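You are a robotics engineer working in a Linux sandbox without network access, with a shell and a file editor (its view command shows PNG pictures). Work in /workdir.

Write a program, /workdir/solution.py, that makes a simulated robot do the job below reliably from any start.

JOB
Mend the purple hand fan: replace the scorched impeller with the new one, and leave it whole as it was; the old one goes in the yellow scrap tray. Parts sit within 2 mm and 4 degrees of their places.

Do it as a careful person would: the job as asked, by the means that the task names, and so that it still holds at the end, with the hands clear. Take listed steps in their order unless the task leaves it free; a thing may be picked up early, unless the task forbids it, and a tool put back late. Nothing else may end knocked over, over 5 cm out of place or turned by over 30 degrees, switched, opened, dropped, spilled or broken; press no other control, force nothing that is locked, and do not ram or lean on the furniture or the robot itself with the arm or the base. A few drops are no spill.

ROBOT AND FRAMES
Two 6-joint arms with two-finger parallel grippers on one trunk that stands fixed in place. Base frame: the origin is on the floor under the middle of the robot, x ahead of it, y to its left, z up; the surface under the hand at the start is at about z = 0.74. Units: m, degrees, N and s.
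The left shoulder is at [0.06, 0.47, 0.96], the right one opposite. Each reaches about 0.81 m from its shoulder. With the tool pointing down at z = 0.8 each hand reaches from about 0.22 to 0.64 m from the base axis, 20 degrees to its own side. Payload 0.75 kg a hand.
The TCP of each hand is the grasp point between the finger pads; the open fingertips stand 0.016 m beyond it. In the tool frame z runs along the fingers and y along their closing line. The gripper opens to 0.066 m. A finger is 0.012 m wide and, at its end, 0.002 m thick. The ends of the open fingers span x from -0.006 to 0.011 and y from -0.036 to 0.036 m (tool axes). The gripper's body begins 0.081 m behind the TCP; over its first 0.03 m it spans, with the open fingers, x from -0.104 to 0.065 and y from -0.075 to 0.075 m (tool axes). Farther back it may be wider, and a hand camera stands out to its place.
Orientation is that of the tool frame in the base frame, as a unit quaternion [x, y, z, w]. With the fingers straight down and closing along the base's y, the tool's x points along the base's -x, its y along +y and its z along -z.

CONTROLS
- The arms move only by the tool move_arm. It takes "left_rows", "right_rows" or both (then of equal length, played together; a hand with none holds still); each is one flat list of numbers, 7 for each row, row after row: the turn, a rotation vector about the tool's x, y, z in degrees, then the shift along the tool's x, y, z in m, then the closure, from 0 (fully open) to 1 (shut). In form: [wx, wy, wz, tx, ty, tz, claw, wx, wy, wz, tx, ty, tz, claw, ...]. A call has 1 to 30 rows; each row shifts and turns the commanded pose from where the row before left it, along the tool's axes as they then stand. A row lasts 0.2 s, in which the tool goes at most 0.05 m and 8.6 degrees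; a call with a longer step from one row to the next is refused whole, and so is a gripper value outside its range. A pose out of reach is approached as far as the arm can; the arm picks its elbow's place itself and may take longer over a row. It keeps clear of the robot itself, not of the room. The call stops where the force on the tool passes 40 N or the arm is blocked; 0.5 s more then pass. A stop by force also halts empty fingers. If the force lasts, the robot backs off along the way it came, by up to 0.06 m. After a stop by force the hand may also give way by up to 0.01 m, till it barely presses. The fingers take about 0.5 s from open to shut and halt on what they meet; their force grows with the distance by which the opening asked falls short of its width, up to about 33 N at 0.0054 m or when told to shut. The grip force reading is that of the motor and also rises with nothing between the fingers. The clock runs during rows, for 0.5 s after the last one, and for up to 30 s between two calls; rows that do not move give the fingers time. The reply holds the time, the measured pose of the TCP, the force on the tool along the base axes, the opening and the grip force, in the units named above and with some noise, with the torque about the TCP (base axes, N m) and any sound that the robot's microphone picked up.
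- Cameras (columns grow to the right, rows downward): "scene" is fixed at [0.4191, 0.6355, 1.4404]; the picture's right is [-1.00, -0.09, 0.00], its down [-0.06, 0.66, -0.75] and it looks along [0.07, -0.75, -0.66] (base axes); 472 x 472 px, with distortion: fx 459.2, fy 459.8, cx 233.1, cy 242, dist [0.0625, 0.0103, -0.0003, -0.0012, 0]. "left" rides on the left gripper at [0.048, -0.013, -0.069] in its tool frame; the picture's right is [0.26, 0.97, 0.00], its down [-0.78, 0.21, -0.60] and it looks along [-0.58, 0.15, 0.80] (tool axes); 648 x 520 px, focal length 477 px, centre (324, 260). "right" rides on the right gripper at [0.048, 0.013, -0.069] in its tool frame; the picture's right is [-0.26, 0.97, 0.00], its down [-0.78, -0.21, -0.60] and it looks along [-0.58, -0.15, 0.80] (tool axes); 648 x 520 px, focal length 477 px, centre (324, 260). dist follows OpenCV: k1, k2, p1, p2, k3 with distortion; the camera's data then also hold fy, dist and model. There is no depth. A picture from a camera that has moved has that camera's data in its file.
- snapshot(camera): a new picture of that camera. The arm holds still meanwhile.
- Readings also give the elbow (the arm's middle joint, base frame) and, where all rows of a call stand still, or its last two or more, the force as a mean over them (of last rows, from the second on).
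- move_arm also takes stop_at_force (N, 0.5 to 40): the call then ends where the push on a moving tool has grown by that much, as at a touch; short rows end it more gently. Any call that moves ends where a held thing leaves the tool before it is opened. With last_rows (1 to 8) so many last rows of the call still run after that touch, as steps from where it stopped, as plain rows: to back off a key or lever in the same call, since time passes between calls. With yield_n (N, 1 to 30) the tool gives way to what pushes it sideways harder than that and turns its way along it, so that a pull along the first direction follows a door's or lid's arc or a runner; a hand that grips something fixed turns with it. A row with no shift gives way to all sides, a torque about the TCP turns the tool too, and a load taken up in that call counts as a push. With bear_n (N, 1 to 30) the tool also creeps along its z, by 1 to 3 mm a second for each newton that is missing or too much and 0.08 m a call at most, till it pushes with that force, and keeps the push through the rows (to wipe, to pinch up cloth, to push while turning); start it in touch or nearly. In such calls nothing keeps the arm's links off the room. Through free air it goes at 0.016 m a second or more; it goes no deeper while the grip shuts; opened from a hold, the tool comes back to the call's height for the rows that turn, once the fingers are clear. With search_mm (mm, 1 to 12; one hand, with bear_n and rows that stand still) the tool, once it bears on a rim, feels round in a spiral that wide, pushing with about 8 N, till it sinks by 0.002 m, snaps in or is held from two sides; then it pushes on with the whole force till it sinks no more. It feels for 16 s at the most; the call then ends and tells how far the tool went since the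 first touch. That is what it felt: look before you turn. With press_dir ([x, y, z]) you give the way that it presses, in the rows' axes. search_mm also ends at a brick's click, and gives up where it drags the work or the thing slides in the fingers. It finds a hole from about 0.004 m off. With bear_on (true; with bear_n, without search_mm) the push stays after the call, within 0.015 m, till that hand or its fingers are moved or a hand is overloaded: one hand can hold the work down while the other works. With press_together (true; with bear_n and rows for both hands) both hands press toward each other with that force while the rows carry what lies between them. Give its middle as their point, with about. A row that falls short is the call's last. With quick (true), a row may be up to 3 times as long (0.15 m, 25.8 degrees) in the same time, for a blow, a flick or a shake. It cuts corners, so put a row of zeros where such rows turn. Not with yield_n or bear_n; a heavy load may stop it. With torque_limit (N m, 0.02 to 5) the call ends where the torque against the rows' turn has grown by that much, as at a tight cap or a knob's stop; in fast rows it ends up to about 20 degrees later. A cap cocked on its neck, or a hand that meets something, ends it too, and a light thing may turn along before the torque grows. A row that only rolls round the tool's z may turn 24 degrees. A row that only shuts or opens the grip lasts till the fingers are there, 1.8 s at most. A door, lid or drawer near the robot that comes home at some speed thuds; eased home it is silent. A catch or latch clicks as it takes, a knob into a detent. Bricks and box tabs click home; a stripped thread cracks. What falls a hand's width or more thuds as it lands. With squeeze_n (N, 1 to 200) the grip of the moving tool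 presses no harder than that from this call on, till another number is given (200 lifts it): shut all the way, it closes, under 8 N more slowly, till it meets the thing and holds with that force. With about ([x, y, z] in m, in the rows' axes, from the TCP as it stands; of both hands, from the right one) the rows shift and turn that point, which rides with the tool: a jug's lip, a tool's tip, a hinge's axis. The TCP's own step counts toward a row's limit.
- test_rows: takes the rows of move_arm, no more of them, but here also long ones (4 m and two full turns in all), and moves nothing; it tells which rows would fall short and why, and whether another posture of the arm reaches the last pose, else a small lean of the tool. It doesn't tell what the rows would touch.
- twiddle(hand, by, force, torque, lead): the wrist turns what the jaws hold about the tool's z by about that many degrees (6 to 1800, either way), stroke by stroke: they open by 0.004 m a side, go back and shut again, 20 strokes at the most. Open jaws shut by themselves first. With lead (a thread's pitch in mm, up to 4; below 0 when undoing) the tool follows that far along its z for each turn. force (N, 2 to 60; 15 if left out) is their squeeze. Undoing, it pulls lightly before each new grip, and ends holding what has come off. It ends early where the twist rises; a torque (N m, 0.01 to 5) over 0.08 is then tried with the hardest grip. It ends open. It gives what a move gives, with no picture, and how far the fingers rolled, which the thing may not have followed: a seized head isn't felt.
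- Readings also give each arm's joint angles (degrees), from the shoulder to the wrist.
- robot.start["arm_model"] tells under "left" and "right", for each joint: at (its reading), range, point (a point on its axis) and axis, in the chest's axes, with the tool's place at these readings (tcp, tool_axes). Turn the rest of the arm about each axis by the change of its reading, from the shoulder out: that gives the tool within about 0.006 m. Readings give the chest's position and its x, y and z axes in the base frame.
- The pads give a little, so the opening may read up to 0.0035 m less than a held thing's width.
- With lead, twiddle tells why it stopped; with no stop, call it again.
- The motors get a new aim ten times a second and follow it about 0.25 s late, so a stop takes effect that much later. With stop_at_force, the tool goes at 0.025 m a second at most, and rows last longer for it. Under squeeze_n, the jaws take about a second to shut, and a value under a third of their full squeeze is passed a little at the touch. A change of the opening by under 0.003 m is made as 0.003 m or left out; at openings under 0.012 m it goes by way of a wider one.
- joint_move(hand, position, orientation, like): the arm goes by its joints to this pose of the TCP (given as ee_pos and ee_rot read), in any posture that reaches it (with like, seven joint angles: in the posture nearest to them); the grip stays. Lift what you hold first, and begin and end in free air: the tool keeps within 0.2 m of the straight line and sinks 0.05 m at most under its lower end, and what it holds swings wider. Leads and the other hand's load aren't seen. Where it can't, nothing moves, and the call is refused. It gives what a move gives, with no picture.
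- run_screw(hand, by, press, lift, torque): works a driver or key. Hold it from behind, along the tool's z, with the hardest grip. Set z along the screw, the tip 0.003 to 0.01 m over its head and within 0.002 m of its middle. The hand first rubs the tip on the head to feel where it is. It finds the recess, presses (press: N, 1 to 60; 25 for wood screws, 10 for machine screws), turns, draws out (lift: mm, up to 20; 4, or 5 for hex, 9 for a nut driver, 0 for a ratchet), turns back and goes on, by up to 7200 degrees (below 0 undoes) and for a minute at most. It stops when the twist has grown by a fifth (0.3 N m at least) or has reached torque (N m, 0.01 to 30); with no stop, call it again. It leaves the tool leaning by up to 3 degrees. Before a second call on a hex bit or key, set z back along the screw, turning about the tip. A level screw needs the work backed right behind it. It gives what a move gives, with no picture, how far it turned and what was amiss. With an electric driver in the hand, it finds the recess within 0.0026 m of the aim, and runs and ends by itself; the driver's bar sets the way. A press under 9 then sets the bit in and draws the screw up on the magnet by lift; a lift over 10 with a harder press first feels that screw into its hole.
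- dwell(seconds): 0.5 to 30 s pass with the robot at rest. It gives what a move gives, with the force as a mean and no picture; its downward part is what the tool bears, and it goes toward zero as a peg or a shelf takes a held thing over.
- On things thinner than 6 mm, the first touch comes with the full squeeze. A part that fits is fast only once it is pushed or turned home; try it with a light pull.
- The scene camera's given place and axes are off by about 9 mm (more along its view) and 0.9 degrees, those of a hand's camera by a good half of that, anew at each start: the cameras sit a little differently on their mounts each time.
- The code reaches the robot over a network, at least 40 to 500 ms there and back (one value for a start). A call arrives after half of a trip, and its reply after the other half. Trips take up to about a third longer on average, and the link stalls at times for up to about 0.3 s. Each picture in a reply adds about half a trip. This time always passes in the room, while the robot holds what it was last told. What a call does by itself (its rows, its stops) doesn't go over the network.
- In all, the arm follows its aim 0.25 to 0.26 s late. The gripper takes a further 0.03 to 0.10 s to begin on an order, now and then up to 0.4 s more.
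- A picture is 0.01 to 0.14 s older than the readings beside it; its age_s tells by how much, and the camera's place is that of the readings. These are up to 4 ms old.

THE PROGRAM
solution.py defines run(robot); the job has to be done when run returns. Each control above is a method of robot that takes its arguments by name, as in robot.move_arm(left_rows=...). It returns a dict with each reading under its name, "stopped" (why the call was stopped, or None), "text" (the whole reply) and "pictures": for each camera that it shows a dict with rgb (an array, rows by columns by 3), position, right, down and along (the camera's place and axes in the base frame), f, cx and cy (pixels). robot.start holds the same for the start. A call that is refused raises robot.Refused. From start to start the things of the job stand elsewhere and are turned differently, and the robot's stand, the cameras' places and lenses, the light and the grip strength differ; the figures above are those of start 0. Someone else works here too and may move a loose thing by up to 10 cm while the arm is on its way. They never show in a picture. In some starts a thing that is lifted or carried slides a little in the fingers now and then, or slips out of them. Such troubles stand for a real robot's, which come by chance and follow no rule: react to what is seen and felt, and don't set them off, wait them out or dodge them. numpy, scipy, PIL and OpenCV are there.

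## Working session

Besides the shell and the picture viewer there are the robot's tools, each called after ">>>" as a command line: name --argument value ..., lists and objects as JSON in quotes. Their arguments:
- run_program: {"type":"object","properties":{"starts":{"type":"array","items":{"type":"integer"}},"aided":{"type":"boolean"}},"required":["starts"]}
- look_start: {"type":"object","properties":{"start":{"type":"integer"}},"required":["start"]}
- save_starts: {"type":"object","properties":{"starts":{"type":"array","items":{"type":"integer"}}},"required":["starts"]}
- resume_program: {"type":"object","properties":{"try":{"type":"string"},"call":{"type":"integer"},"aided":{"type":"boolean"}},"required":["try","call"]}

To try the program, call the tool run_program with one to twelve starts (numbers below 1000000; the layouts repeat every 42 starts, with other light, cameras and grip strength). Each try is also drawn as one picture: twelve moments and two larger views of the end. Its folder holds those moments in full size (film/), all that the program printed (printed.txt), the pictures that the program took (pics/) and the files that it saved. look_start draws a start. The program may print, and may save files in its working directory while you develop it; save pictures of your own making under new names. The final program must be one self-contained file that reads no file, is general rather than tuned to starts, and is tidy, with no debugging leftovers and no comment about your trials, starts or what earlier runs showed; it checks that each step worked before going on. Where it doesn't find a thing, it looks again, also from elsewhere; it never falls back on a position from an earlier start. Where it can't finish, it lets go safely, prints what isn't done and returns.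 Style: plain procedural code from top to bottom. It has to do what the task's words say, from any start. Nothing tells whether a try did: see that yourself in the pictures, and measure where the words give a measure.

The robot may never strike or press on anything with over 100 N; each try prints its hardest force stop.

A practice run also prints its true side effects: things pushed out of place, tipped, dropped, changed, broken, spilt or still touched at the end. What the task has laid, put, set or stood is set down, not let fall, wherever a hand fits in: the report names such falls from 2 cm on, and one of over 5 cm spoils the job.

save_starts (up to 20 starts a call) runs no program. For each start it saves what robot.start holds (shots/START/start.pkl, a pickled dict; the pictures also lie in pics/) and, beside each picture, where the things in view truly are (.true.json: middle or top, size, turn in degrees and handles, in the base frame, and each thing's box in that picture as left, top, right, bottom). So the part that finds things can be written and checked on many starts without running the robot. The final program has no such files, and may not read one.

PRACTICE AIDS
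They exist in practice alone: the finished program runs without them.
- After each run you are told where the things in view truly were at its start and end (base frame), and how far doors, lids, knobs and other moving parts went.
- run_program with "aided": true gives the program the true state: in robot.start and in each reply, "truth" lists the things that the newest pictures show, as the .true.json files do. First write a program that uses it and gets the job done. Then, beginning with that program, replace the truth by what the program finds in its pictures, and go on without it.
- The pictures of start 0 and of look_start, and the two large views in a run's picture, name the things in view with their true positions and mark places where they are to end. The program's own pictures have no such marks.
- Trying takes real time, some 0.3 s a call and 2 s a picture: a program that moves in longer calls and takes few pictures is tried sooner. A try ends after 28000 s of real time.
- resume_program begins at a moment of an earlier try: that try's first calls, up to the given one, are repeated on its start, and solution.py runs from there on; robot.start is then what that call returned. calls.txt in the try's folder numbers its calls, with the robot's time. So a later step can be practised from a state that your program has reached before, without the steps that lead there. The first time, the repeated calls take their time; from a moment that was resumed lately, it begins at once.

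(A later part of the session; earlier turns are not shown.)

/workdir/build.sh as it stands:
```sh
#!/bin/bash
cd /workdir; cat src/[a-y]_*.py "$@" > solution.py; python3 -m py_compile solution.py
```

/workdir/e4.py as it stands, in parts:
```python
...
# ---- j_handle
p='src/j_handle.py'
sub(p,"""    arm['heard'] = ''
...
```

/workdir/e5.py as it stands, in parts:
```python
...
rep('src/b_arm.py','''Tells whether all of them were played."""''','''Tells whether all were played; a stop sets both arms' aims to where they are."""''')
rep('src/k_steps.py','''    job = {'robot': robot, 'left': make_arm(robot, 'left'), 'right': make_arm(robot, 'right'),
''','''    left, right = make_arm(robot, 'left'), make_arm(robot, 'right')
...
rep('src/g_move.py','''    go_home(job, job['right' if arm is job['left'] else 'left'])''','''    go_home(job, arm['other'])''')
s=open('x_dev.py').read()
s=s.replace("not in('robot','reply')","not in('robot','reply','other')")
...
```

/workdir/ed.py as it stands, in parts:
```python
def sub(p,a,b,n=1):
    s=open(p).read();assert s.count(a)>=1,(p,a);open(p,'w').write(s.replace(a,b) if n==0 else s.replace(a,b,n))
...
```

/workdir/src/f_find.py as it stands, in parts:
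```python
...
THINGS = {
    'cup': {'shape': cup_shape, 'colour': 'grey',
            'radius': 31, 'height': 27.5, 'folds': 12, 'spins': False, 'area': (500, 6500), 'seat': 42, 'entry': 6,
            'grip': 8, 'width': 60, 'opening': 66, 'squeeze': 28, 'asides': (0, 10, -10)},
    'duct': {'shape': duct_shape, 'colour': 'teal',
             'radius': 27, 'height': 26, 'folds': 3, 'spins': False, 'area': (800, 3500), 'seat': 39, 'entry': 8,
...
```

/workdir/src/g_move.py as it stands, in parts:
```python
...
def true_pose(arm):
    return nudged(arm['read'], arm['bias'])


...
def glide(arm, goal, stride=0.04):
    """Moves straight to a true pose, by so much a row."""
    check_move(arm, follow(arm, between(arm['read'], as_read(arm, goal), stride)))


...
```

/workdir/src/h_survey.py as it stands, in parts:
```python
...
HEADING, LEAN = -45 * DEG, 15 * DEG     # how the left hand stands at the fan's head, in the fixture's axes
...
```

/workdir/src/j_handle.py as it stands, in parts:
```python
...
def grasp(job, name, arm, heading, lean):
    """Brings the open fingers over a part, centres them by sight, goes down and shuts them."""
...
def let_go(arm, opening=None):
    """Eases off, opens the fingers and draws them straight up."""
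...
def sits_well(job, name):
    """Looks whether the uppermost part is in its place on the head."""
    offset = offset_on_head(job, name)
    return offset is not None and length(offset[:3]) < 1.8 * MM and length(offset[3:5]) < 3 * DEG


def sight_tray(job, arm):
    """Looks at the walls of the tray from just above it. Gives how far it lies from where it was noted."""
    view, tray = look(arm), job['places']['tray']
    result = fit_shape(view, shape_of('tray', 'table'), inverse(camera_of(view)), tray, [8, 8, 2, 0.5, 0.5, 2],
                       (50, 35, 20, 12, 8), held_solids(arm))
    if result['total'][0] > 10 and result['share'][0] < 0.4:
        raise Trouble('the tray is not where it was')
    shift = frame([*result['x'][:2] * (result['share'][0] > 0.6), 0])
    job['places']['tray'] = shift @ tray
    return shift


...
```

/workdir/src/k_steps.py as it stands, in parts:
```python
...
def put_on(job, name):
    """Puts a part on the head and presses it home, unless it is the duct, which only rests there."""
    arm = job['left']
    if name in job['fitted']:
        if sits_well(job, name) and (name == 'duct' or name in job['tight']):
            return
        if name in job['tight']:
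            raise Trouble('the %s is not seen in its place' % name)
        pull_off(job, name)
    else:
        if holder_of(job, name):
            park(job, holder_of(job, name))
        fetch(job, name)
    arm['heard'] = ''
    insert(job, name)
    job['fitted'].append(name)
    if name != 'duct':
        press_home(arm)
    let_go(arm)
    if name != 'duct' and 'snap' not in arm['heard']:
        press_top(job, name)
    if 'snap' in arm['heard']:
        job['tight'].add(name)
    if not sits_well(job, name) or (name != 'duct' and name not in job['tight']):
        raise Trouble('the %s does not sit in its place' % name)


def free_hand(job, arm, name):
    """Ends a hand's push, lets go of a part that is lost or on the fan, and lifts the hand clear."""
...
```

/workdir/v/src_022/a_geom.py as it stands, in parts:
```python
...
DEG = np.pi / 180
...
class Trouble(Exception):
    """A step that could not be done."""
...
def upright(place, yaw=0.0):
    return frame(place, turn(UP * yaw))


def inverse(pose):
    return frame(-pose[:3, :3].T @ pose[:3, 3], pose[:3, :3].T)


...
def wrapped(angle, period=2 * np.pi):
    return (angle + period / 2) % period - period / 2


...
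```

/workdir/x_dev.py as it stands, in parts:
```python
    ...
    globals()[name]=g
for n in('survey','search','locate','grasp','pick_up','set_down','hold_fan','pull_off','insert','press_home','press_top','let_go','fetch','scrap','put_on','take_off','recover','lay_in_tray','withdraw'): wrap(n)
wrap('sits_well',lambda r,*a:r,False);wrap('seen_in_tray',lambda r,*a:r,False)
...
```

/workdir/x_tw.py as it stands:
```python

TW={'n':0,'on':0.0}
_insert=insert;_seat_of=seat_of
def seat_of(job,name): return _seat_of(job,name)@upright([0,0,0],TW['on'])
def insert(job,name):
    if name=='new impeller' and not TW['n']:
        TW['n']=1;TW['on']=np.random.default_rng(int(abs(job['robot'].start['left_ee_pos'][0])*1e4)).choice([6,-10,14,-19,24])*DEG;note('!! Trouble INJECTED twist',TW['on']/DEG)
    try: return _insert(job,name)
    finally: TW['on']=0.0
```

>>> run_program --starts '[60,94,98,99,100,101,102,103]' --aided true

```text
start 60: the program ran to its end; ended at 394 s after 252 calls; force stops 0; side effects: none; picture: runs/025_start60/film.png
truly, at the start (base frame, m): air duct middle [0.455, 0.145, 0.792], turned -90.0 degrees; new impeller middle [0.349, 0.096, 0.747], turned -89.0 degrees; rear cup middle [0.455, 0.145, 0.796], turned -90.0 degrees; scorched impeller middle [0.455, 0.145, 0.791], turned -90.0 degrees; yellow scrap tray top [0.57, -0.005, 0.744], turned -90.0 degrees; rejected hand fan middle [0.455, 0.088, 0.768], turned -90.0 degrees; yellow scrap tray middle [0.57, -0.005, 0.752], turned -90.0 degrees; guide pillar middle [0.56, -0.328, 0.766], turned -90.0 degrees
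truly, at the end (base frame, m): air duct middle [0.454, 0.145, 0.792], turned -91.0 degrees; new impeller middle [0.455, 0.145, 0.791], turned -39.0 degrees; rear cup middle [0.455, 0.145, 0.796], turned -90.0 degrees; scorched impeller middle [0.587, -0.012, 0.751], turned -91.0 degrees; yellow scrap tray top [0.571, -0.003, 0.744], turned -90.0 degrees; guide pillar middle [0.56, -0.373, 0.766], turned -90.0 degrees; guide pillar middle [0.56, -0.328, 0.766], turned -90.0 degrees; guide pillar middle [0.56, -0.418, 0.766], turned -90.0 degrees; pillar block middle [0.56, -0.395, 0.748], turned -90.0 degrees; guide pillar middle [0.56, -0.463, 0.766], turned -90.0 degrees; rejected hand fan middle [0.455, 0.088, 0.768], turned -90.0 degrees; core insert middle [0.645, -0.38, 0.756], turned -90.0 degrees
The fan is mended and the scorched impeller lies in the tray.

start 94: the program ran to its end; ended at 468 s after 323 calls; force stops 0; side effects: none; picture: runs/025_start94/film.png
truly, at the start (base frame, m): air duct middle [0.455, 0.045, 0.792], turned -90.0 degrees; new impeller middle [0.349, -0.3, 0.747], turned 94.0 degrees; rear cup middle [0.455, 0.045, 0.796], turned -90.0 degrees; scorched impeller middle [0.455, 0.045, 0.791], turned -90.0 degrees; yellow scrap tray top [0.57, -0.105, 0.744], turned -90.0 degrees; rejected hand fan middle [0.455, -0.012, 0.768], turned -90.0 degrees; yellow scrap tray middle [0.57, -0.105, 0.752], turned -90.0 degrees
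truly, at the end (base frame, m): air duct middle [0.455, 0.045, 0.792], turned -91.0 degrees; new impeller middle [0.455, 0.045, 0.791], turned 115.0 degrees; rear cup middle [0.455, 0.045, 0.796], turned -91.0 degrees; scorched impeller middle [0.581, -0.104, 0.751], turned -155.0 degrees; yellow scrap tray top [0.572, -0.103, 0.744], turned -90.0 degrees; guide pillar middle [0.56, -0.428, 0.766], turned -90.0 degrees; guide pillar middle [0.56, -0.473, 0.766], turned -90.0 degrees; guide pillar middle [0.56, -0.518, 0.766], turned -90.0 degrees; pillar block middle [0.56, -0.495, 0.748], turned -90.0 degrees
Trouble: the old impeller is not where it was
The fan is mended and the scorched impeller lies in the tray.

start 98: the program ran to its end; ended at 347 s after 245 calls; force stops 0; side effects: none; picture: runs/025_start98/film.png
truly, at the start (base frame, m): air duct middle [0.455, 0.145, 0.792], turned -90.0 degrees; new impeller middle [0.36, 0.113, 0.747], turned 10.0 degrees; rear cup middle [0.455, 0.145, 0.796], turned -90.0 degrees; scorched impeller middle [0.455, 0.145, 0.791], turned -90.0 degrees; yellow scrap tray top [0.57, -0.005, 0.744], turned -90.0 degrees; rejected hand fan middle [0.455, 0.088, 0.768], turned -90.0 degrees; yellow scrap tray middle [0.57, -0.005, 0.752], turned -90.0 degrees; guide pillar middle [0.56, -0.327, 0.766], turned -90.0 degrees
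truly, at the end (base frame, m): air duct middle [0.455, 0.145, 0.792], turned -92.0 degrees; new impeller middle [0.456, 0.145, 0.791], turned 13.0 degrees; rear cup middle [0.456, 0.145, 0.796], turned -89.0 degrees; scorched impeller middle [0.589, -0.021, 0.751], turned -89.0 degrees; yellow scrap tray top [0.572, -0.001, 0.744], turned -89.0 degrees; guide pillar middle [0.56, -0.372, 0.766], turned -90.0 degrees; guide pillar middle [0.56, -0.327, 0.766], turned -90.0 degrees; guide pillar middle [0.56, -0.417, 0.766], turned -90.0 degrees; pillar block middle [0.56, -0.395, 0.748], turned -90.0 degrees; guide pillar middle [0.56, -0.462, 0.766], turned -90.0 degrees; rejected hand fan middle [0.455, 0.088, 0.768], turned -90.0 degrees; core insert middle [0.645, -0.38, 0.756], turned -90.0 degrees; core insert middle [0.645, -0.455, 0.756], turned -90.0 degrees
The fan is mended and the scorched impeller lies in the tray.

start 99: the program ran to its end; ended at 338 s after 245 calls; force stops 0; side effects: none; picture: runs/025_start99/film.png
truly, at the start (base frame, m): air duct middle [0.355, 0.195, 0.792], turned -90.0 degrees; new impeller middle [0.469, 0.189, 0.747], turned 91.0 degrees; rear cup middle [0.355, 0.195, 0.796], turned -90.0 degrees; yellow scrap tray top [0.47, 0.045, 0.744], turned -90.0 degrees; rejected hand fan middle [0.355, 0.138, 0.768], turned -90.0 degrees; yellow scrap tray middle [0.47, 0.045, 0.752], turned -90.0 degrees; pillar block middle [0.46, -0.345, 0.748], turned -90.0 degrees; guide pillar middle [0.46, -0.368, 0.766], turned -90.0 degrees
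truly, at the end (base frame, m): air duct middle [0.355, 0.195, 0.792], turned -91.0 degrees; new impeller middle [0.355, 0.195, 0.791], turned 64.0 degrees; rear cup middle [0.355, 0.195, 0.796], turned -92.0 degrees; scorched impeller middle [0.471, 0.045, 0.751], turned -62.0 degrees; yellow scrap tray top [0.471, 0.044, 0.744], turned -90.0 degrees; guide pillar middle [0.46, -0.368, 0.766], turned -90.0 degrees; guide pillar middle [0.46, -0.323, 0.766], turned -90.0 degrees; guide pillar middle [0.46, -0.413, 0.766], turned -90.0 degrees; guide pillar middle [0.46, -0.278, 0.766], turned -90.0 degrees; pillar block middle [0.46, -0.345, 0.748], turned -90.0 degrees; rejected hand fan middle [0.355, 0.138, 0.768], turned -90.0 degrees; core insert middle [0.545, -0.33, 0.756], turned -90.0 degrees; core insert middle [0.545, -0.405, 0.756], turned -90.0 degrees
The fan is mended and the scorched impeller lies in the tray.

start 100: the program ran to its end; ended at 373 s after 251 calls; force stops 0; side effects: none; picture: runs/025_start100/film.png
truly, at the start (base frame, m): air duct middle [0.355, 0.145, 0.792], turned -90.0 degrees; new impeller middle [0.499, 0.164, 0.747], turned 153.0 degrees; rear cup middle [0.355, 0.145, 0.796], turned -90.0 degrees; scorched impeller middle [0.355, 0.145, 0.791], turned -90.0 degrees; yellow scrap tray top [0.47, -0.005, 0.744], turned -90.0 degrees; rejected hand fan middle [0.355, 0.088, 0.768], turned -90.0 degrees; yellow scrap tray middle [0.47, -0.005, 0.752], turned -90.0 degrees
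truly, at the end (base frame, m): air duct middle [0.356, 0.145, 0.792], turned -91.0 degrees; new impeller middle [0.355, 0.145, 0.791], turned 168.0 degrees; rear cup middle [0.355, 0.145, 0.796], turned -90.0 degrees; scorched impeller middle [0.474, -0.004, 0.751], turned -64.0 degrees; yellow scrap tray top [0.47, -0.005, 0.744], turned -90.0 degrees; guide pillar middle [0.46, -0.372, 0.766], turned -90.0 degrees; guide pillar middle [0.46, -0.327, 0.766], turned -90.0 degrees; guide pillar middle [0.46, -0.417, 0.766], turned -90.0 degrees; pillar block middle [0.46, -0.395, 0.748], turned -90.0 degrees; guide pillar middle [0.46, -0.462, 0.766], turned -90.0 degrees; rejected hand fan middle [0.355, 0.088, 0.768], turned -90.0 degrees; core insert middle [0.545, -0.38, 0.756], turned -90.0 degrees; core insert middle [0.545, -0.455, 0.756], turned -90.0 degrees
The fan is mended and the scorched impeller lies in the tray.

start 101: the program ran to its end; ended at 620 s after 364 calls; force stops 0; side effects: none; picture: runs/025_start101/film.png
truly, at the start (base frame, m): air duct middle [0.405, 0.045, 0.792], turned -90.0 degrees; new impeller middle [0.326, -0.245, 0.747], turned -44.0 degrees; rear cup middle [0.405, 0.045, 0.796], turned -90.0 degrees; scorched impeller middle [0.405, 0.045, 0.791], turned -90.0 degrees; yellow scrap tray top [0.52, -0.105, 0.744], turned -90.0 degrees; rejected hand fan middle [0.405, -0.012, 0.768], turned -90.0 degrees; yellow scrap tray middle [0.52, -0.105, 0.752], turned -90.0 degrees; guide pillar middle [0.51, -0.428, 0.766], turned -90.0 degrees; guide pillar middle [0.51, -0.473, 0.766], turned -90.0 degrees; pillar block middle [0.51, -0.495, 0.748], turned -90.0 degrees; guide pillar middle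 [0.51, -0.518, 0.766], turned -90.0 degrees; hand fan leaflet middle [0.725, -0.102, 0.873], turned -75.0 degrees
truly, at the end (base frame, m): air duct middle [0.405, 0.045, 0.792], turned -90.0 degrees; new impeller middle [0.405, 0.044, 0.791], turned 13.0 degrees; rear cup middle [0.405, 0.044, 0.796], turned -90.0 degrees; scorched impeller middle [0.529, -0.105, 0.751], turned -152.0 degrees; yellow scrap tray top [0.521, -0.105, 0.744], turned -90.0 degrees; guide pillar middle [0.51, -0.428, 0.766], turned -90.0 degrees; guide pillar middle [0.51, -0.473, 0.766], turned -90.0 degrees; pillar block middle [0.51, -0.495, 0.748], turned -90.0 degrees; core insert middle [0.595, -0.48, 0.756], turned -90.0 degrees; yellow scrap tray middle [0.521, -0.105, 0.752], turned -90.0 degrees; rejected hand fan middle [0.405, -0.013, 0.768], turned -90.0 degrees; core insert middle [0.595, -0.555, 0.756], turned -90.0 degrees
Trouble: the old impeller is not where it was
The fan is mended and the scorched impeller lies in the tray.

start 102: the program ran to its end; ended at 330 s after 253 calls; force stops 0; side effects: none; picture: runs/025_start102/film.png
truly, at the start (base frame, m): air duct middle [0.455, 0.145, 0.792], turned -90.0 degrees; new impeller middle [0.349, 0.096, 0.747], turned -89.0 degrees; rear cup middle [0.455, 0.145, 0.796], turned -90.0 degrees; scorched impeller middle [0.455, 0.145, 0.791], turned -90.0 degrees; yellow scrap tray top [0.57, -0.005, 0.744], turned -90.0 degrees; rejected hand fan middle [0.455, 0.088, 0.768], turned -90.0 degrees; yellow scrap tray middle [0.57, -0.005, 0.752], turned -90.0 degrees; guide pillar middle [0.56, -0.327, 0.766], turned -90.0 degrees
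truly, at the end (base frame, m): air duct middle [0.456, 0.145, 0.792], turned -92.0 degrees; new impeller middle [0.456, 0.145, 0.791], turned -90.0 degrees; rear cup middle [0.456, 0.145, 0.796], turned -91.0 degrees; scorched impeller middle [0.578, 0.002, 0.751], turned -89.0 degrees; yellow scrap tray top [0.567, -0.001, 0.744], turned -90.0 degrees; guide pillar middle [0.56, -0.372, 0.766], turned -90.0 degrees; guide pillar middle [0.56, -0.327, 0.766], turned -90.0 degrees; guide pillar middle [0.56, -0.417, 0.766], turned -90.0 degrees; pillar block middle [0.56, -0.395, 0.748], turned -90.0 degrees; guide pillar middle [0.56, -0.462, 0.766], turned -90.0 degrees; rejected hand fan middle [0.455, 0.088, 0.768], turned -90.0 degrees; core insert middle [0.645, -0.38, 0.756], turned -90.0 degrees
The fan is mended and the scorched impeller lies in the tray.

start 103: the program ran to its end; ended at 367 s after 260 calls; force stops 0; side effects: none; picture: runs/025_start103/film.png
truly, at the start (base frame, m): air duct middle [0.455, 0.195, 0.792], turned -90.0 degrees; new impeller middle [0.428, -0.041, 0.747], turned -104.0 degrees; rear cup middle [0.455, 0.195, 0.796], turned -90.0 degrees; scorched impeller middle [0.455, 0.195, 0.791], turned -90.0 degrees; yellow scrap tray top [0.57, 0.045, 0.744], turned -90.0 degrees; rejected hand fan middle [0.455, 0.138, 0.768], turned -90.0 degrees; yellow scrap tray middle [0.57, 0.045, 0.752], turned -90.0 degrees; guide pillar middle [0.56, -0.278, 0.766], turned -90.0 degrees; pillar block middle [0.56, -0.345, 0.748], turned -90.0 degrees; guide pillar middle [0.56, -0.368, 0.766], turned -90.0 degrees
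truly, at the end (base frame, m): air duct middle [0.455, 0.195, 0.792], turned -89.0 degrees; new impeller middle [0.455, 0.196, 0.791], turned -89.0 degrees; rear cup middle [0.455, 0.196, 0.796], turned -91.0 degrees; scorched impeller middle [0.581, 0.039, 0.751], turned -85.0 degrees; yellow scrap tray top [0.569, 0.046, 0.744], turned -90.0 degrees; rejected hand fan middle [0.455, 0.139, 0.768], turned -90.0 degrees; guide pillar middle [0.56, -0.368, 0.766], turned -90.0 degrees; guide pillar middle [0.56, -0.323, 0.766], turned -90.0 degrees; guide pillar middle [0.56, -0.413, 0.766], turned -90.0 degrees; guide pillar middle [0.56, -0.278, 0.766], turned -90.0 degrees; pillar block middle [0.56, -0.345, 0.748], turned -90.0 degrees; core insert middle [0.645, -0.33, 0.756], turned -90.0 degrees; core insert middle [0.645, -0.405, 0.756], turned -90.0 degrees
The fan is mended and the scorched impeller lies in the tray.
```

```bash
cd /workdir && ./build.sh && cp solution.py v/solution_026.py && grep -n -i -E "truth|open\(|pickle|imwrite|debug|start [0-9]" solution.py; wc solution.py; tail -22 solution.py
```

```text
 1732 10732 81443 solution.py
         (put_on, 'duct', 'put back the air duct'),
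         (put_on, 'cup', 'put back the rear cup')]


def run(robot):
    left, right = make_arm(robot, 'left'), make_arm(robot, 'right')
    left['other'], right['other'] = right, left
    job = {'robot': robot, 'left': left, 'right': right,
           'fixture': None,                                 # the pose of the fixture in which the fan lies
           'body': np.eye(4),                               # the fan's pose in it
           'fitted': ['old impeller', 'duct', 'cup'],       # the parts on the head, from the bottom up
           'tight': {'old impeller', 'cup'},                # those that are snapped in
           'twists': {},                                    # how far they were seen to be turned from their seats
           'places': {}}                                    # the poses of the loose things on the table
    for done, (step, name, _) in enumerate(STEPS):
        if not attempt(job, step, name):
            print('Not done:', '; '.join(words for _, _, words in STEPS[done:]))
            attempt(job, recover, name)
            break
    else:
        print('The fan is mended and the scorched impeller lies in the tray.')
    attempt(job, withdraw, name)
```

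>>> run_program --starts '[31,32,33,34,35,36,37,38,39,40,41]'

```text
start 31: the program ran to its end; ended at 376 s after 271 calls; force stops 0; side effects: none; picture: runs/026_start31/film.png
truly, at the start (base frame, m): air duct middle [0.405, 0.095, 0.792], turned -90.0 degrees; new impeller middle [0.309, -0.079, 0.747], turned 171.0 degrees; rear cup middle [0.405, 0.095, 0.796], turned -90.0 degrees; scorched impeller middle [0.405, 0.095, 0.791], turned -90.0 degrees; yellow scrap tray top [0.52, -0.055, 0.744], turned -90.0 degrees; rejected hand fan middle [0.405, 0.038, 0.768], turned -90.0 degrees; yellow scrap tray middle [0.52, -0.055, 0.752], turned -90.0 degrees; guide pillar middle [0.51, -0.423, 0.766], turned -90.0 degrees
truly, at the end (base frame, m): air duct middle [0.406, 0.095, 0.792], turned -91.0 degrees; new impeller middle [0.406, 0.095, 0.791], turned 167.0 degrees; rear cup middle [0.406, 0.095, 0.796], turned -90.0 degrees; scorched impeller middle [0.52, -0.042, 0.751], turned -91.0 degrees; yellow scrap tray top [0.516, -0.051, 0.744], turned -89.0 degrees; guide pillar middle [0.51, -0.378, 0.766], turned -90.0 degrees; guide pillar middle [0.51, -0.423, 0.766], turned -90.0 degrees; guide pillar middle [0.51, -0.468, 0.766], turned -90.0 degrees; pillar block middle [0.51, -0.445, 0.748], turned -90.0 degrees; guide pillar middle [0.51, -0.513, 0.766], turned -90.0 degrees; core insert middle [0.595, -0.43, 0.756], turned -90.0 degrees; rejected hand fan middle [0.405, 0.038, 0.768], turned -90.0 degrees; core insert middle [0.595, -0.505, 0.756], turned -90.0 degrees
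Trouble: the cup slipped out of the fingers
The fan is mended and the scorched impeller lies in the tray.

start 32: the program ran to its end; ended at 332 s after 247 calls; force stops 0; side effects: none; picture: runs/026_start32/film.png
truly, at the start (base frame, m): air duct middle [0.405, 0.095, 0.792], turned -90.0 degrees; new impeller middle [0.497, 0.14, 0.747], turned 67.0 degrees; rear cup middle [0.405, 0.095, 0.796], turned -90.0 degrees; scorched impeller middle [0.405, 0.095, 0.791], turned -90.0 degrees; yellow scrap tray top [0.52, -0.055, 0.744], turned -90.0 degrees; rejected hand fan middle [0.405, 0.038, 0.768], turned -90.0 degrees; yellow scrap tray middle [0.52, -0.055, 0.752], turned -90.0 degrees; guide pillar middle [0.51, -0.377, 0.766], turned -90.0 degrees; hand fan leaflet middle [0.703, 0.05, 0.873], turned -91.0 degrees
truly, at the end (base frame, m): air duct middle [0.405, 0.095, 0.792], turned -88.0 degrees; new impeller middle [0.406, 0.095, 0.791], turned 65.0 degrees; rear cup middle [0.406, 0.095, 0.796], turned -90.0 degrees; scorched impeller middle [0.523, -0.048, 0.751], turned -93.0 degrees; yellow scrap tray top [0.52, -0.055, 0.744], turned -90.0 degrees; guide pillar middle [0.51, -0.377, 0.766], turned -90.0 degrees; guide pillar middle [0.51, -0.422, 0.766], turned -90.0 degrees; guide pillar middle [0.51, -0.467, 0.766], turned -90.0 degrees; pillar block middle [0.51, -0.445, 0.748], turned -90.0 degrees; guide pillar middle [0.51, -0.512, 0.766], turned -90.0 degrees; rejected hand fan middle [0.405, 0.038, 0.768], turned -90.0 degrees; core insert middle [0.595, -0.43, 0.756], turned -90.0 degrees; core insert middle [0.595, -0.505, 0.756], turned -90.0 degrees
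The fan is mended and the scorched impeller lies in the tray.

start 33: the program ran to its end; ended at 403 s after 280 calls; force stops 0; side effects: none; picture: runs/026_start33/film.png
truly, at the start (base frame, m): air duct middle [0.505, 0.195, 0.792], turned -90.0 degrees; new impeller middle [0.337, 0.08, 0.747], turned 69.0 degrees; rear cup middle [0.505, 0.195, 0.796], turned -90.0 degrees; scorched impeller middle [0.505, 0.195, 0.791], turned -90.0 degrees; yellow scrap tray top [0.62, 0.045, 0.744], turned -90.0 degrees; rejected hand fan middle [0.505, 0.138, 0.768], turned -90.0 degrees; yellow scrap tray middle [0.62, 0.045, 0.752], turned -90.0 degrees
truly, at the end (base frame, m): air duct middle [0.506, 0.195, 0.792], turned -90.0 degrees; new impeller middle [0.506, 0.195, 0.791], turned 64.0 degrees; rear cup middle [0.506, 0.195, 0.796], turned -90.0 degrees; scorched impeller middle [0.616, 0.056, 0.751], turned -94.0 degrees; yellow scrap tray top [0.612, 0.048, 0.744], turned -89.0 degrees; rejected hand fan middle [0.505, 0.138, 0.768], turned -90.0 degrees; guide pillar middle [0.61, -0.368, 0.766], turned -90.0 degrees; guide pillar middle [0.61, -0.323, 0.766], turned -90.0 degrees; guide pillar middle [0.61, -0.413, 0.766], turned -90.0 degrees; guide pillar middle [0.61, -0.278, 0.766], turned -90.0 degrees; pillar block middle [0.61, -0.345, 0.748], turned -90.0 degrees
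Trouble: the new impeller does not sit well in the fingers
The fan is mended and the scorched impeller lies in the tray.

start 34: the program ran to its end; ended at 440 s after 287 calls; force stops 0; side effects: none; picture: runs/026_start34/film.png
truly, at the start (base frame, m): air duct middle [0.405, 0.145, 0.792], turned -90.0 degrees; new impeller middle [0.42, -0.099, 0.747], turned -91.0 degrees; rear cup middle [0.405, 0.145, 0.796], turned -90.0 degrees; scorched impeller middle [0.405, 0.145, 0.791], turned -90.0 degrees; yellow scrap tray top [0.52, -0.005, 0.744], turned -90.0 degrees; rejected hand fan middle [0.405, 0.088, 0.768], turned -90.0 degrees; yellow scrap tray middle [0.52, -0.005, 0.752], turned -90.0 degrees; guide pillar middle [0.51, -0.328, 0.766], turned -90.0 degrees; guide pillar middle [0.51, -0.373, 0.766], turned -90.0 degrees; hand fan leaflet middle [0.693, -0.009, 0.873], turned -85.0 degrees; pillar block middle [0.51, -0.395, 0.748], turned -90.0 degrees; guide pillar middle [0.51, -0.418, 0.766], turned -90.0 degrees
truly, at the end (base frame, m): air duct middle [0.405, 0.144, 0.792], turned -92.0 degrees; new impeller middle [0.405, 0.145, 0.791], turned -90.0 degrees; rear cup middle [0.405, 0.145, 0.796], turned -90.0 degrees; scorched impeller middle [0.531, -0.005, 0.751], turned -75.0 degrees; yellow scrap tray top [0.518, -0.004, 0.744], turned -90.0 degrees; guide pillar middle [0.51, -0.373, 0.766], turned -90.0 degrees; guide pillar middle [0.51, -0.328, 0.766], turned -90.0 degrees; guide pillar middle [0.51, -0.418, 0.766], turned -90.0 degrees; guide pillar middle [0.51, -0.463, 0.766], turned -90.0 degrees; pillar block middle [0.51, -0.395, 0.748], turned -90.0 degrees; rejected hand fan middle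 [0.405, 0.088, 0.768], turned -90.0 degrees; core insert middle [0.595, -0.38, 0.756], turned -90.0 degrees; core insert middle [0.595, -0.455, 0.756], turned -90.0 degrees
The fan is mended and the scorched impeller lies in the tray.

start 35: the program ran to its end; ended at 403 s after 255 calls; force stops 0; side effects: none; picture: runs/026_start35/film.png
truly, at the start (base frame, m): air duct middle [0.355, 0.145, 0.792], turned -90.0 degrees; new impeller middle [0.328, -0.134, 0.747], turned -11.0 degrees; rear cup middle [0.355, 0.145, 0.796], turned -90.0 degrees; scorched impeller middle [0.355, 0.145, 0.791], turned -90.0 degrees; yellow scrap tray top [0.47, -0.005, 0.744], turned -90.0 degrees; rejected hand fan middle [0.355, 0.088, 0.768], turned -90.0 degrees; yellow scrap tray middle [0.47, -0.005, 0.752], turned -90.0 degrees; guide pillar middle [0.46, -0.328, 0.766], turned -90.0 degrees; hand fan leaflet middle [0.666, -0.029, 0.873], turned -82.0 degrees
truly, at the end (base frame, m): air duct middle [0.354, 0.145, 0.792], turned -90.0 degrees; new impeller middle [0.354, 0.145, 0.791], turned 13.0 degrees; rear cup middle [0.354, 0.145, 0.796], turned -91.0 degrees; scorched impeller middle [0.471, -0.007, 0.751], turned -63.0 degrees; yellow scrap tray top [0.471, -0.006, 0.744], turned -90.0 degrees; guide pillar middle [0.46, -0.373, 0.766], turned -90.0 degrees; guide pillar middle [0.46, -0.328, 0.766], turned -90.0 degrees; guide pillar middle [0.46, -0.418, 0.766], turned -90.0 degrees; pillar block middle [0.46, -0.395, 0.748], turned -90.0 degrees; guide pillar middle [0.46, -0.463, 0.766], turned -90.0 degrees; rejected hand fan middle [0.355, 0.088, 0.768], turned -90.0 degrees; core insert middle [0.545, -0.38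, 0.756], turned -90.0 degrees; core insert middle [0.545, -0.455, 0.756], turned -90.0 degrees
The fan is mended and the scorched impeller lies in the tray.

start 36: the program ran to its end; ended at 334 s after 249 calls; force stops 0; side effects: none; picture: runs/026_start36/film.png
truly, at the start (base frame, m): air duct middle [0.405, 0.095, 0.792], turned -90.0 degrees; new impeller middle [0.329, -0.12, 0.747], turned -152.0 degrees; rear cup middle [0.405, 0.095, 0.796], turned -90.0 degrees; scorched impeller middle [0.405, 0.095, 0.791], turned -90.0 degrees; yellow scrap tray top [0.309, 0.012, 0.744], turned -82.0 degrees; yellow scrap tray middle [0.309, 0.012, 0.752], turned -82.0 degrees; rejected hand fan middle [0.405, 0.038, 0.768], turned -90.0 degrees; hand fan leaflet middle [0.64, -0.012, 0.873], turned -81.0 degrees
truly, at the end (base frame, m): air duct middle [0.405, 0.095, 0.792], turned -90.0 degrees; new impeller middle [0.405, 0.095, 0.791], turned -142.0 degrees; rear cup middle [0.405, 0.095, 0.796], turned -90.0 degrees; scorched impeller middle [0.31, 0.008, 0.751], turned -106.0 degrees; yellow scrap tray top [0.309, 0.012, 0.744], turned -82.0 degrees; guide pillar middle [0.51, -0.377, 0.766], turned -90.0 degrees; guide pillar middle [0.51, -0.422, 0.766], turned -90.0 degrees; guide pillar middle [0.51, -0.467, 0.766], turned -90.0 degrees; pillar block middle [0.51, -0.445, 0.748], turned -90.0 degrees; guide pillar middle [0.51, -0.512, 0.766], turned -90.0 degrees; rejected hand fan middle [0.405, 0.038, 0.768], turned -90.0 degrees; core insert middle [0.595, -0.43, 0.756], turned -90.0 degrees; core insert middle [0.595, -0.505, 0.756], turned -90.0 degrees; yellow scrap tray middle [0.309, 0.012, 0.752],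 turned -82.0 degrees
The fan is mended and the scorched impeller lies in the tray.

start 37: the program ran to its end; ended at 457 s after 287 calls; force stops 0; side effects: none; picture: runs/026_start37/film.png
truly, at the start (base frame, m): air duct middle [0.455, 0.095, 0.792], turned -90.0 degrees; new impeller middle [0.361, 0.088, 0.747], turned 136.0 degrees; rear cup middle [0.455, 0.095, 0.796], turned -90.0 degrees; scorched impeller middle [0.455, 0.095, 0.791], turned -90.0 degrees; yellow scrap tray top [0.57, -0.055, 0.744], turned -90.0 degrees; rejected hand fan middle [0.455, 0.038, 0.768], turned -90.0 degrees; yellow scrap tray middle [0.57, -0.055, 0.752], turned -90.0 degrees; guide pillar middle [0.56, -0.378, 0.766], turned -90.0 degrees
truly, at the end (base frame, m): air duct middle [0.455, 0.095, 0.792], turned -92.0 degrees; new impeller middle [0.455, 0.095, 0.791], turned 163.0 degrees; rear cup middle [0.455, 0.095, 0.796], turned -91.0 degrees; scorched impeller middle [0.571, -0.052, 0.751], turned -136.0 degrees; yellow scrap tray top [0.57, -0.055, 0.744], turned -90.0 degrees; guide pillar middle [0.56, -0.378, 0.766], turned -90.0 degrees; guide pillar middle [0.56, -0.423, 0.766], turned -90.0 degrees; guide pillar middle [0.56, -0.468, 0.766], turned -90.0 degrees; pillar block middle [0.56, -0.445, 0.748], turned -90.0 degrees; guide pillar middle [0.56, -0.513, 0.766], turned -90.0 degrees; rejected hand fan middle [0.455, 0.038, 0.768], turned -90.0 degrees; core insert middle [0.645, -0.43, 0.756], turned -90.0 degrees
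The fan is mended and the scorched impeller lies in the tray.

start 38: the program ran to its end; ended at 454 s after 266 calls; force stops 0; side effects: none; picture: runs/026_start38/film.png
truly, at the start (base frame, m): air duct middle [0.455, 0.095, 0.792], turned -90.0 degrees; new impeller middle [0.342, -0.109, 0.747], turned -28.0 degrees; rear cup middle [0.455, 0.095, 0.796], turned -90.0 degrees; scorched impeller middle [0.455, 0.095, 0.791], turned -90.0 degrees; yellow scrap tray top [0.57, -0.055, 0.744], turned -90.0 degrees; rejected hand fan middle [0.455, 0.038, 0.768], turned -90.0 degrees; yellow scrap tray middle [0.57, -0.055, 0.752], turned -90.0 degrees; guide pillar middle [0.56, -0.378, 0.766], turned -90.0 degrees; guide pillar middle [0.56, -0.423, 0.766], turned -90.0 degrees
truly, at the end (base frame, m): air duct middle [0.455, 0.094, 0.792], turned -90.0 degrees; new impeller middle [0.455, 0.094, 0.791], turned 18.0 degrees; rear cup middle [0.455, 0.094, 0.796], turned -90.0 degrees; scorched impeller middle [0.571, -0.053, 0.751], turned -134.0 degrees; yellow scrap tray top [0.573, -0.053, 0.744], turned -90.0 degrees; guide pillar middle [0.56, -0.378, 0.766], turned -90.0 degrees; guide pillar middle [0.56, -0.423, 0.766], turned -90.0 degrees; guide pillar middle [0.56, -0.468, 0.766], turned -90.0 degrees; pillar block middle [0.56, -0.445, 0.748], turned -90.0 degrees; guide pillar middle [0.56, -0.513, 0.766], turned -90.0 degrees; rejected hand fan middle [0.455, 0.037, 0.768], turned -90.0 degrees
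The fan is mended and the scorched impeller lies in the tray.

start 39: the program ran to its end; ended at 413 s after 288 calls; force stops 0; side effects: none; picture: runs/026_start39/film.png
truly, at the start (base frame, m): air duct middle [0.455, 0.045, 0.792], turned -90.0 degrees; new impeller middle [0.348, 0.079, 0.747], turned 158.0 degrees; rear cup middle [0.455, 0.045, 0.796], turned -90.0 degrees; scorched impeller middle [0.455, 0.045, 0.791], turned -90.0 degrees; yellow scrap tray top [0.57, -0.105, 0.744], turned -90.0 degrees; rejected hand fan middle [0.455, -0.012, 0.768], turned -90.0 degrees; yellow scrap tray middle [0.57, -0.105, 0.752], turned -90.0 degrees; hand fan leaflet middle [0.778, -0.031, 0.873], turned -74.0 degrees
truly, at the end (base frame, m): air duct middle [0.455, 0.045, 0.792], turned -91.0 degrees; new impeller middle [0.455, 0.045, 0.791], turned 167.0 degrees; rear cup middle [0.455, 0.045, 0.796], turned -90.0 degrees; scorched impeller middle [0.578, -0.101, 0.751], turned -153.0 degrees; yellow scrap tray top [0.57, -0.102, 0.744], turned -90.0 degrees; guide pillar middle [0.56, -0.428, 0.766], turned -90.0 degrees; guide pillar middle [0.56, -0.473, 0.766], turned -90.0 degrees; guide pillar middle [0.56, -0.518, 0.766], turned -90.0 degrees; pillar block middle [0.56, -0.495, 0.748], turned -90.0 degrees; guide pillar middle [0.56, -0.563, 0.766], turned -90.0 degrees
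The fan is mended and the scorched impeller lies in the tray.

start 40: the program ran to its end; ended at 357 s after 255 calls; force stops 0; side effects: none; picture: runs/026_start40/film.png
truly, at the start (base frame, m): air duct middle [0.405, 0.095, 0.792], turned -90.0 degrees; new impeller middle [0.319, -0.132, 0.747], turned -36.0 degrees; rear cup middle [0.405, 0.095, 0.796], turned -90.0 degrees; scorched impeller middle [0.405, 0.095, 0.791], turned -90.0 degrees; yellow scrap tray top [0.52, -0.055, 0.744], turned -90.0 degrees; rejected hand fan middle [0.405, 0.038, 0.768], turned -90.0 degrees; yellow scrap tray middle [0.52, -0.055, 0.752], turned -90.0 degrees
truly, at the end (base frame, m): air duct middle [0.405, 0.095, 0.792], turned -90.0 degrees; new impeller middle [0.405, 0.095, 0.791], turned 14.0 degrees; rear cup middle [0.405, 0.095, 0.796], turned -90.0 degrees; scorched impeller middle [0.534, -0.063, 0.751], turned -92.0 degrees; yellow scrap tray top [0.52, -0.055, 0.744], turned -90.0 degrees; guide pillar middle [0.51, -0.378, 0.766], turned -90.0 degrees; guide pillar middle [0.51, -0.423, 0.766], turned -90.0 degrees; guide pillar middle [0.51, -0.468, 0.766], turned -90.0 degrees; pillar block middle [0.51, -0.445, 0.748], turned -90.0 degrees; guide pillar middle [0.51, -0.513, 0.766], turned -90.0 degrees; core insert middle [0.595, -0.43, 0.756], turned -90.0 degrees; rejected hand fan middle [0.405, 0.038, 0.768], turned -90.0 degrees; core insert middle [0.595, -0.505, 0.756], turned -90.0 degrees
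The fan is mended and the scorched impeller lies in the tray.

start 41: the program ran to its end; ended at 407 s after 274 calls; force stops 0; side effects: none; picture: runs/026_start41/film.png
truly, at the start (base frame, m): air duct middle [0.455, 0.045, 0.792], turned -90.0 degrees; new impeller middle [0.374, -0.168, 0.747], turned -52.0 degrees; rear cup middle [0.455, 0.045, 0.796], turned -90.0 degrees; scorched impeller middle [0.455, 0.045, 0.791], turned -90.0 degrees; yellow scrap tray top [0.339, -0.071, 0.744], turned -174.0 degrees; rejected hand fan middle [0.455, -0.012, 0.768], turned -90.0 degrees; yellow scrap tray middle [0.339, -0.071, 0.752], turned -174.0 degrees; hand fan leaflet middle [0.652, -0.078, 0.873], turned -97.0 degrees
truly, at the end (base frame, m): air duct middle [0.455, 0.045, 0.792], turned -90.0 degrees; new impeller middle [0.456, 0.045, 0.791], turned -38.0 degrees; rear cup middle [0.456, 0.045, 0.796], turned -90.0 degrees; guide pillar middle [0.56, -0.428, 0.766], turned -90.0 degrees; guide pillar middle [0.56, -0.473, 0.766], turned -90.0 degrees; guide pillar middle [0.56, -0.518, 0.766], turned -90.0 degrees; pillar block middle [0.56, -0.495, 0.748], turned -90.0 degrees; yellow scrap tray middle [0.34, -0.072, 0.752], turned -174.0 degrees; guide pillar middle [0.56, -0.563, 0.766], turned -90.0 degrees
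The fan is mended and the scorched impeller lies in the tray.
```

```bash
cd /workdir && cmp solution.py v/solution_026.py && echo same && ls runs | tail -12 && ls runs/026_start41 runs/026_start41/film && ls runs/026_start41/pics | wc -l && cat runs/026_start31/printed.txt && cat mont.py
```

```text
same
025_start99
026_start31
026_start32
026_start33
026_start34
026_start35
026_start36
026_start37
026_start38
026_start39
026_start40
026_start41
runs/026_start41:
calls.txt
film
film.png
pics
printed.txt
solution.py

runs/026_start41/film:
00_0s.png
01_23s.png
02_46s.png
03_69s.png
04_92s.png
05_117s.png
06_140s.png
07_177s.png
08_220s.png
09_274s.png
10_338s.png
11_407s.png
114
Trouble: the cup slipped out of the fingers
The fan is mended and the scorched impeller lies in the tray.
import sys,cv2,numpy as np
def mont(ims,cols,out,scale=1,labels=None):
    h=max(i.shape[0] for i in ims);w=max(i.shape[1] for i in ims)
    rows=(len(ims)+cols-1)//cols
    M=np.zeros((rows*h,cols*w,3),np.uint8)
    for k,i in enumerate(ims):
        i=i.copy()
        if labels: cv2.putText(i,str(labels[k]),(5,20),0,0.7,(0,0,255),2)
        M[k//cols*h:k//cols*h+i.shape[0],k%cols*w:k%cols*w+i.shape[1]]=i
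    if scale!=1: M=cv2.resize(M,None,fx=scale,fy=scale,interpolation=cv2.INTER_AREA if scale<1 else cv2.INTER_CUBIC)
    cv2.imwrite(out,M)
```

View /workdir/runs/026_start41/film.png

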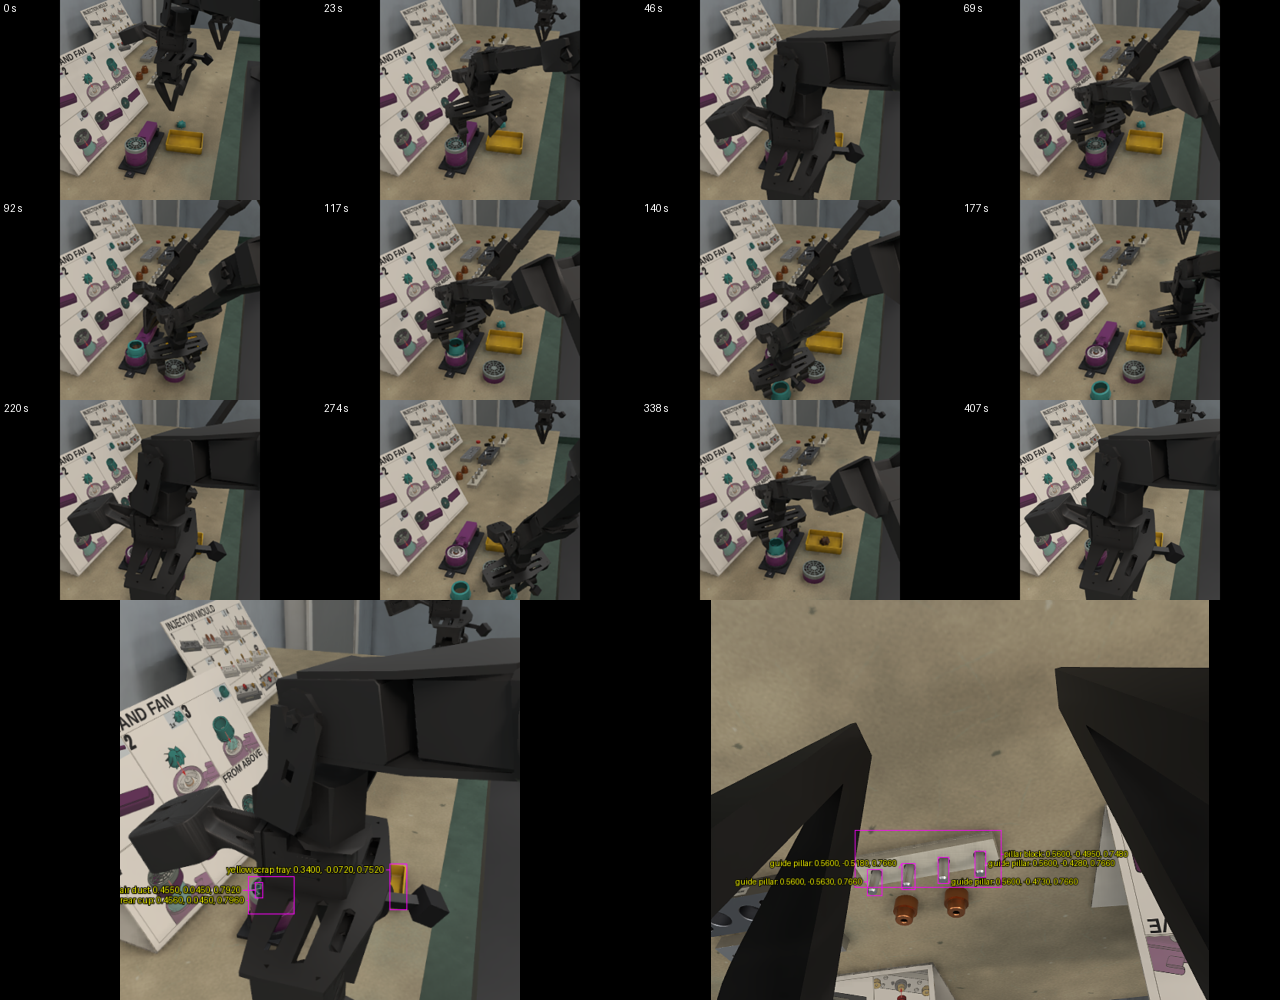

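```bash
cd /workdir && python3 - <<'E'
from ed import *
sub('src/j_handle.py','''def sight_tray(job, arm):''','''def turn_true(job, name):
    """Turns a seated impeller on its shaft till its blades stand in line with its place."""
    arm, period = job['left'], 2 * np.pi / THINGS[name]['folds']
    for _ in range(4):
        if abs(wrapped(job['twists'][name], period)) < 2.5 * DEG:
            return
        grasp(job, name, arm, HEADING, LEAN)
        seat, back = seat_of(job, name), upright([0, 0, 0], -wrapped(job['twists'][name], period))
        glide(arm, seat @ back @ inverse(seat) @ true_pose(arm))
        let_go(arm)
        if not sits_well(job, name):
            raise Trouble('the %s is not seen in its place' % name)
    if abs(wrapped(job['twists'][name], period)) > 3.5 * DEG:
        raise Trouble('the %s stays turned on its shaft' % name)


def sight_tray(job, arm):''')
sub('src/k_steps.py','''        raise Trouble('the %s does not sit in its place' % name)
''','''        raise Trouble('the %s does not sit in its place' % name)
    if THINGS[name]['spins']:
        turn_true(job, name)
''')
sub('x_dev.py',"'lay_in_tray','withdraw')","'lay_in_tray','withdraw','turn_true')")
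E
./build.sh x_dev.py x_tw.py; awk 'length>120{print FILENAME": "FNR": "length}' src/*.py; grep -n -i -E "left the tool|stopped|thud" runs/026_start31/calls.txt | cut -c1-200 | head; head -3 runs/026_start31/calls.txt | cut -c1-200; ls runs/026_start31/pics | grep png | tr '\n' ' '
```

```text
1 1.8 s move_arm
2 3.6 s move_arm
3 3.6 s snapshot
000_left.png 000_right.png 000_scene.png 003_right.png 006_right.png 009_left.png 012_left.png 016_left.png 018_left.png 020_left.png 024_right.png 044_left.png 046_left.png 057_left.png 075_left.png 078_left.png 082_left.png 085_left.png 097_left.png 101_left.png 114_left.png 132_left.png 135_left.png 145_left.png 154_left.png 157_left.png 178_left.png 181_left.png 184_left.png 186_left.png 199_left.png 204_left.png 206_left.png 225_left.png 228_left.png 231_left.png 233_left.png 245_left.png 248_left.png 250_left.png 262_left.png 265_left.png 269_left.png 271_left.png 280_left.png 284_left.png 286_left.png 309_left.png 
```

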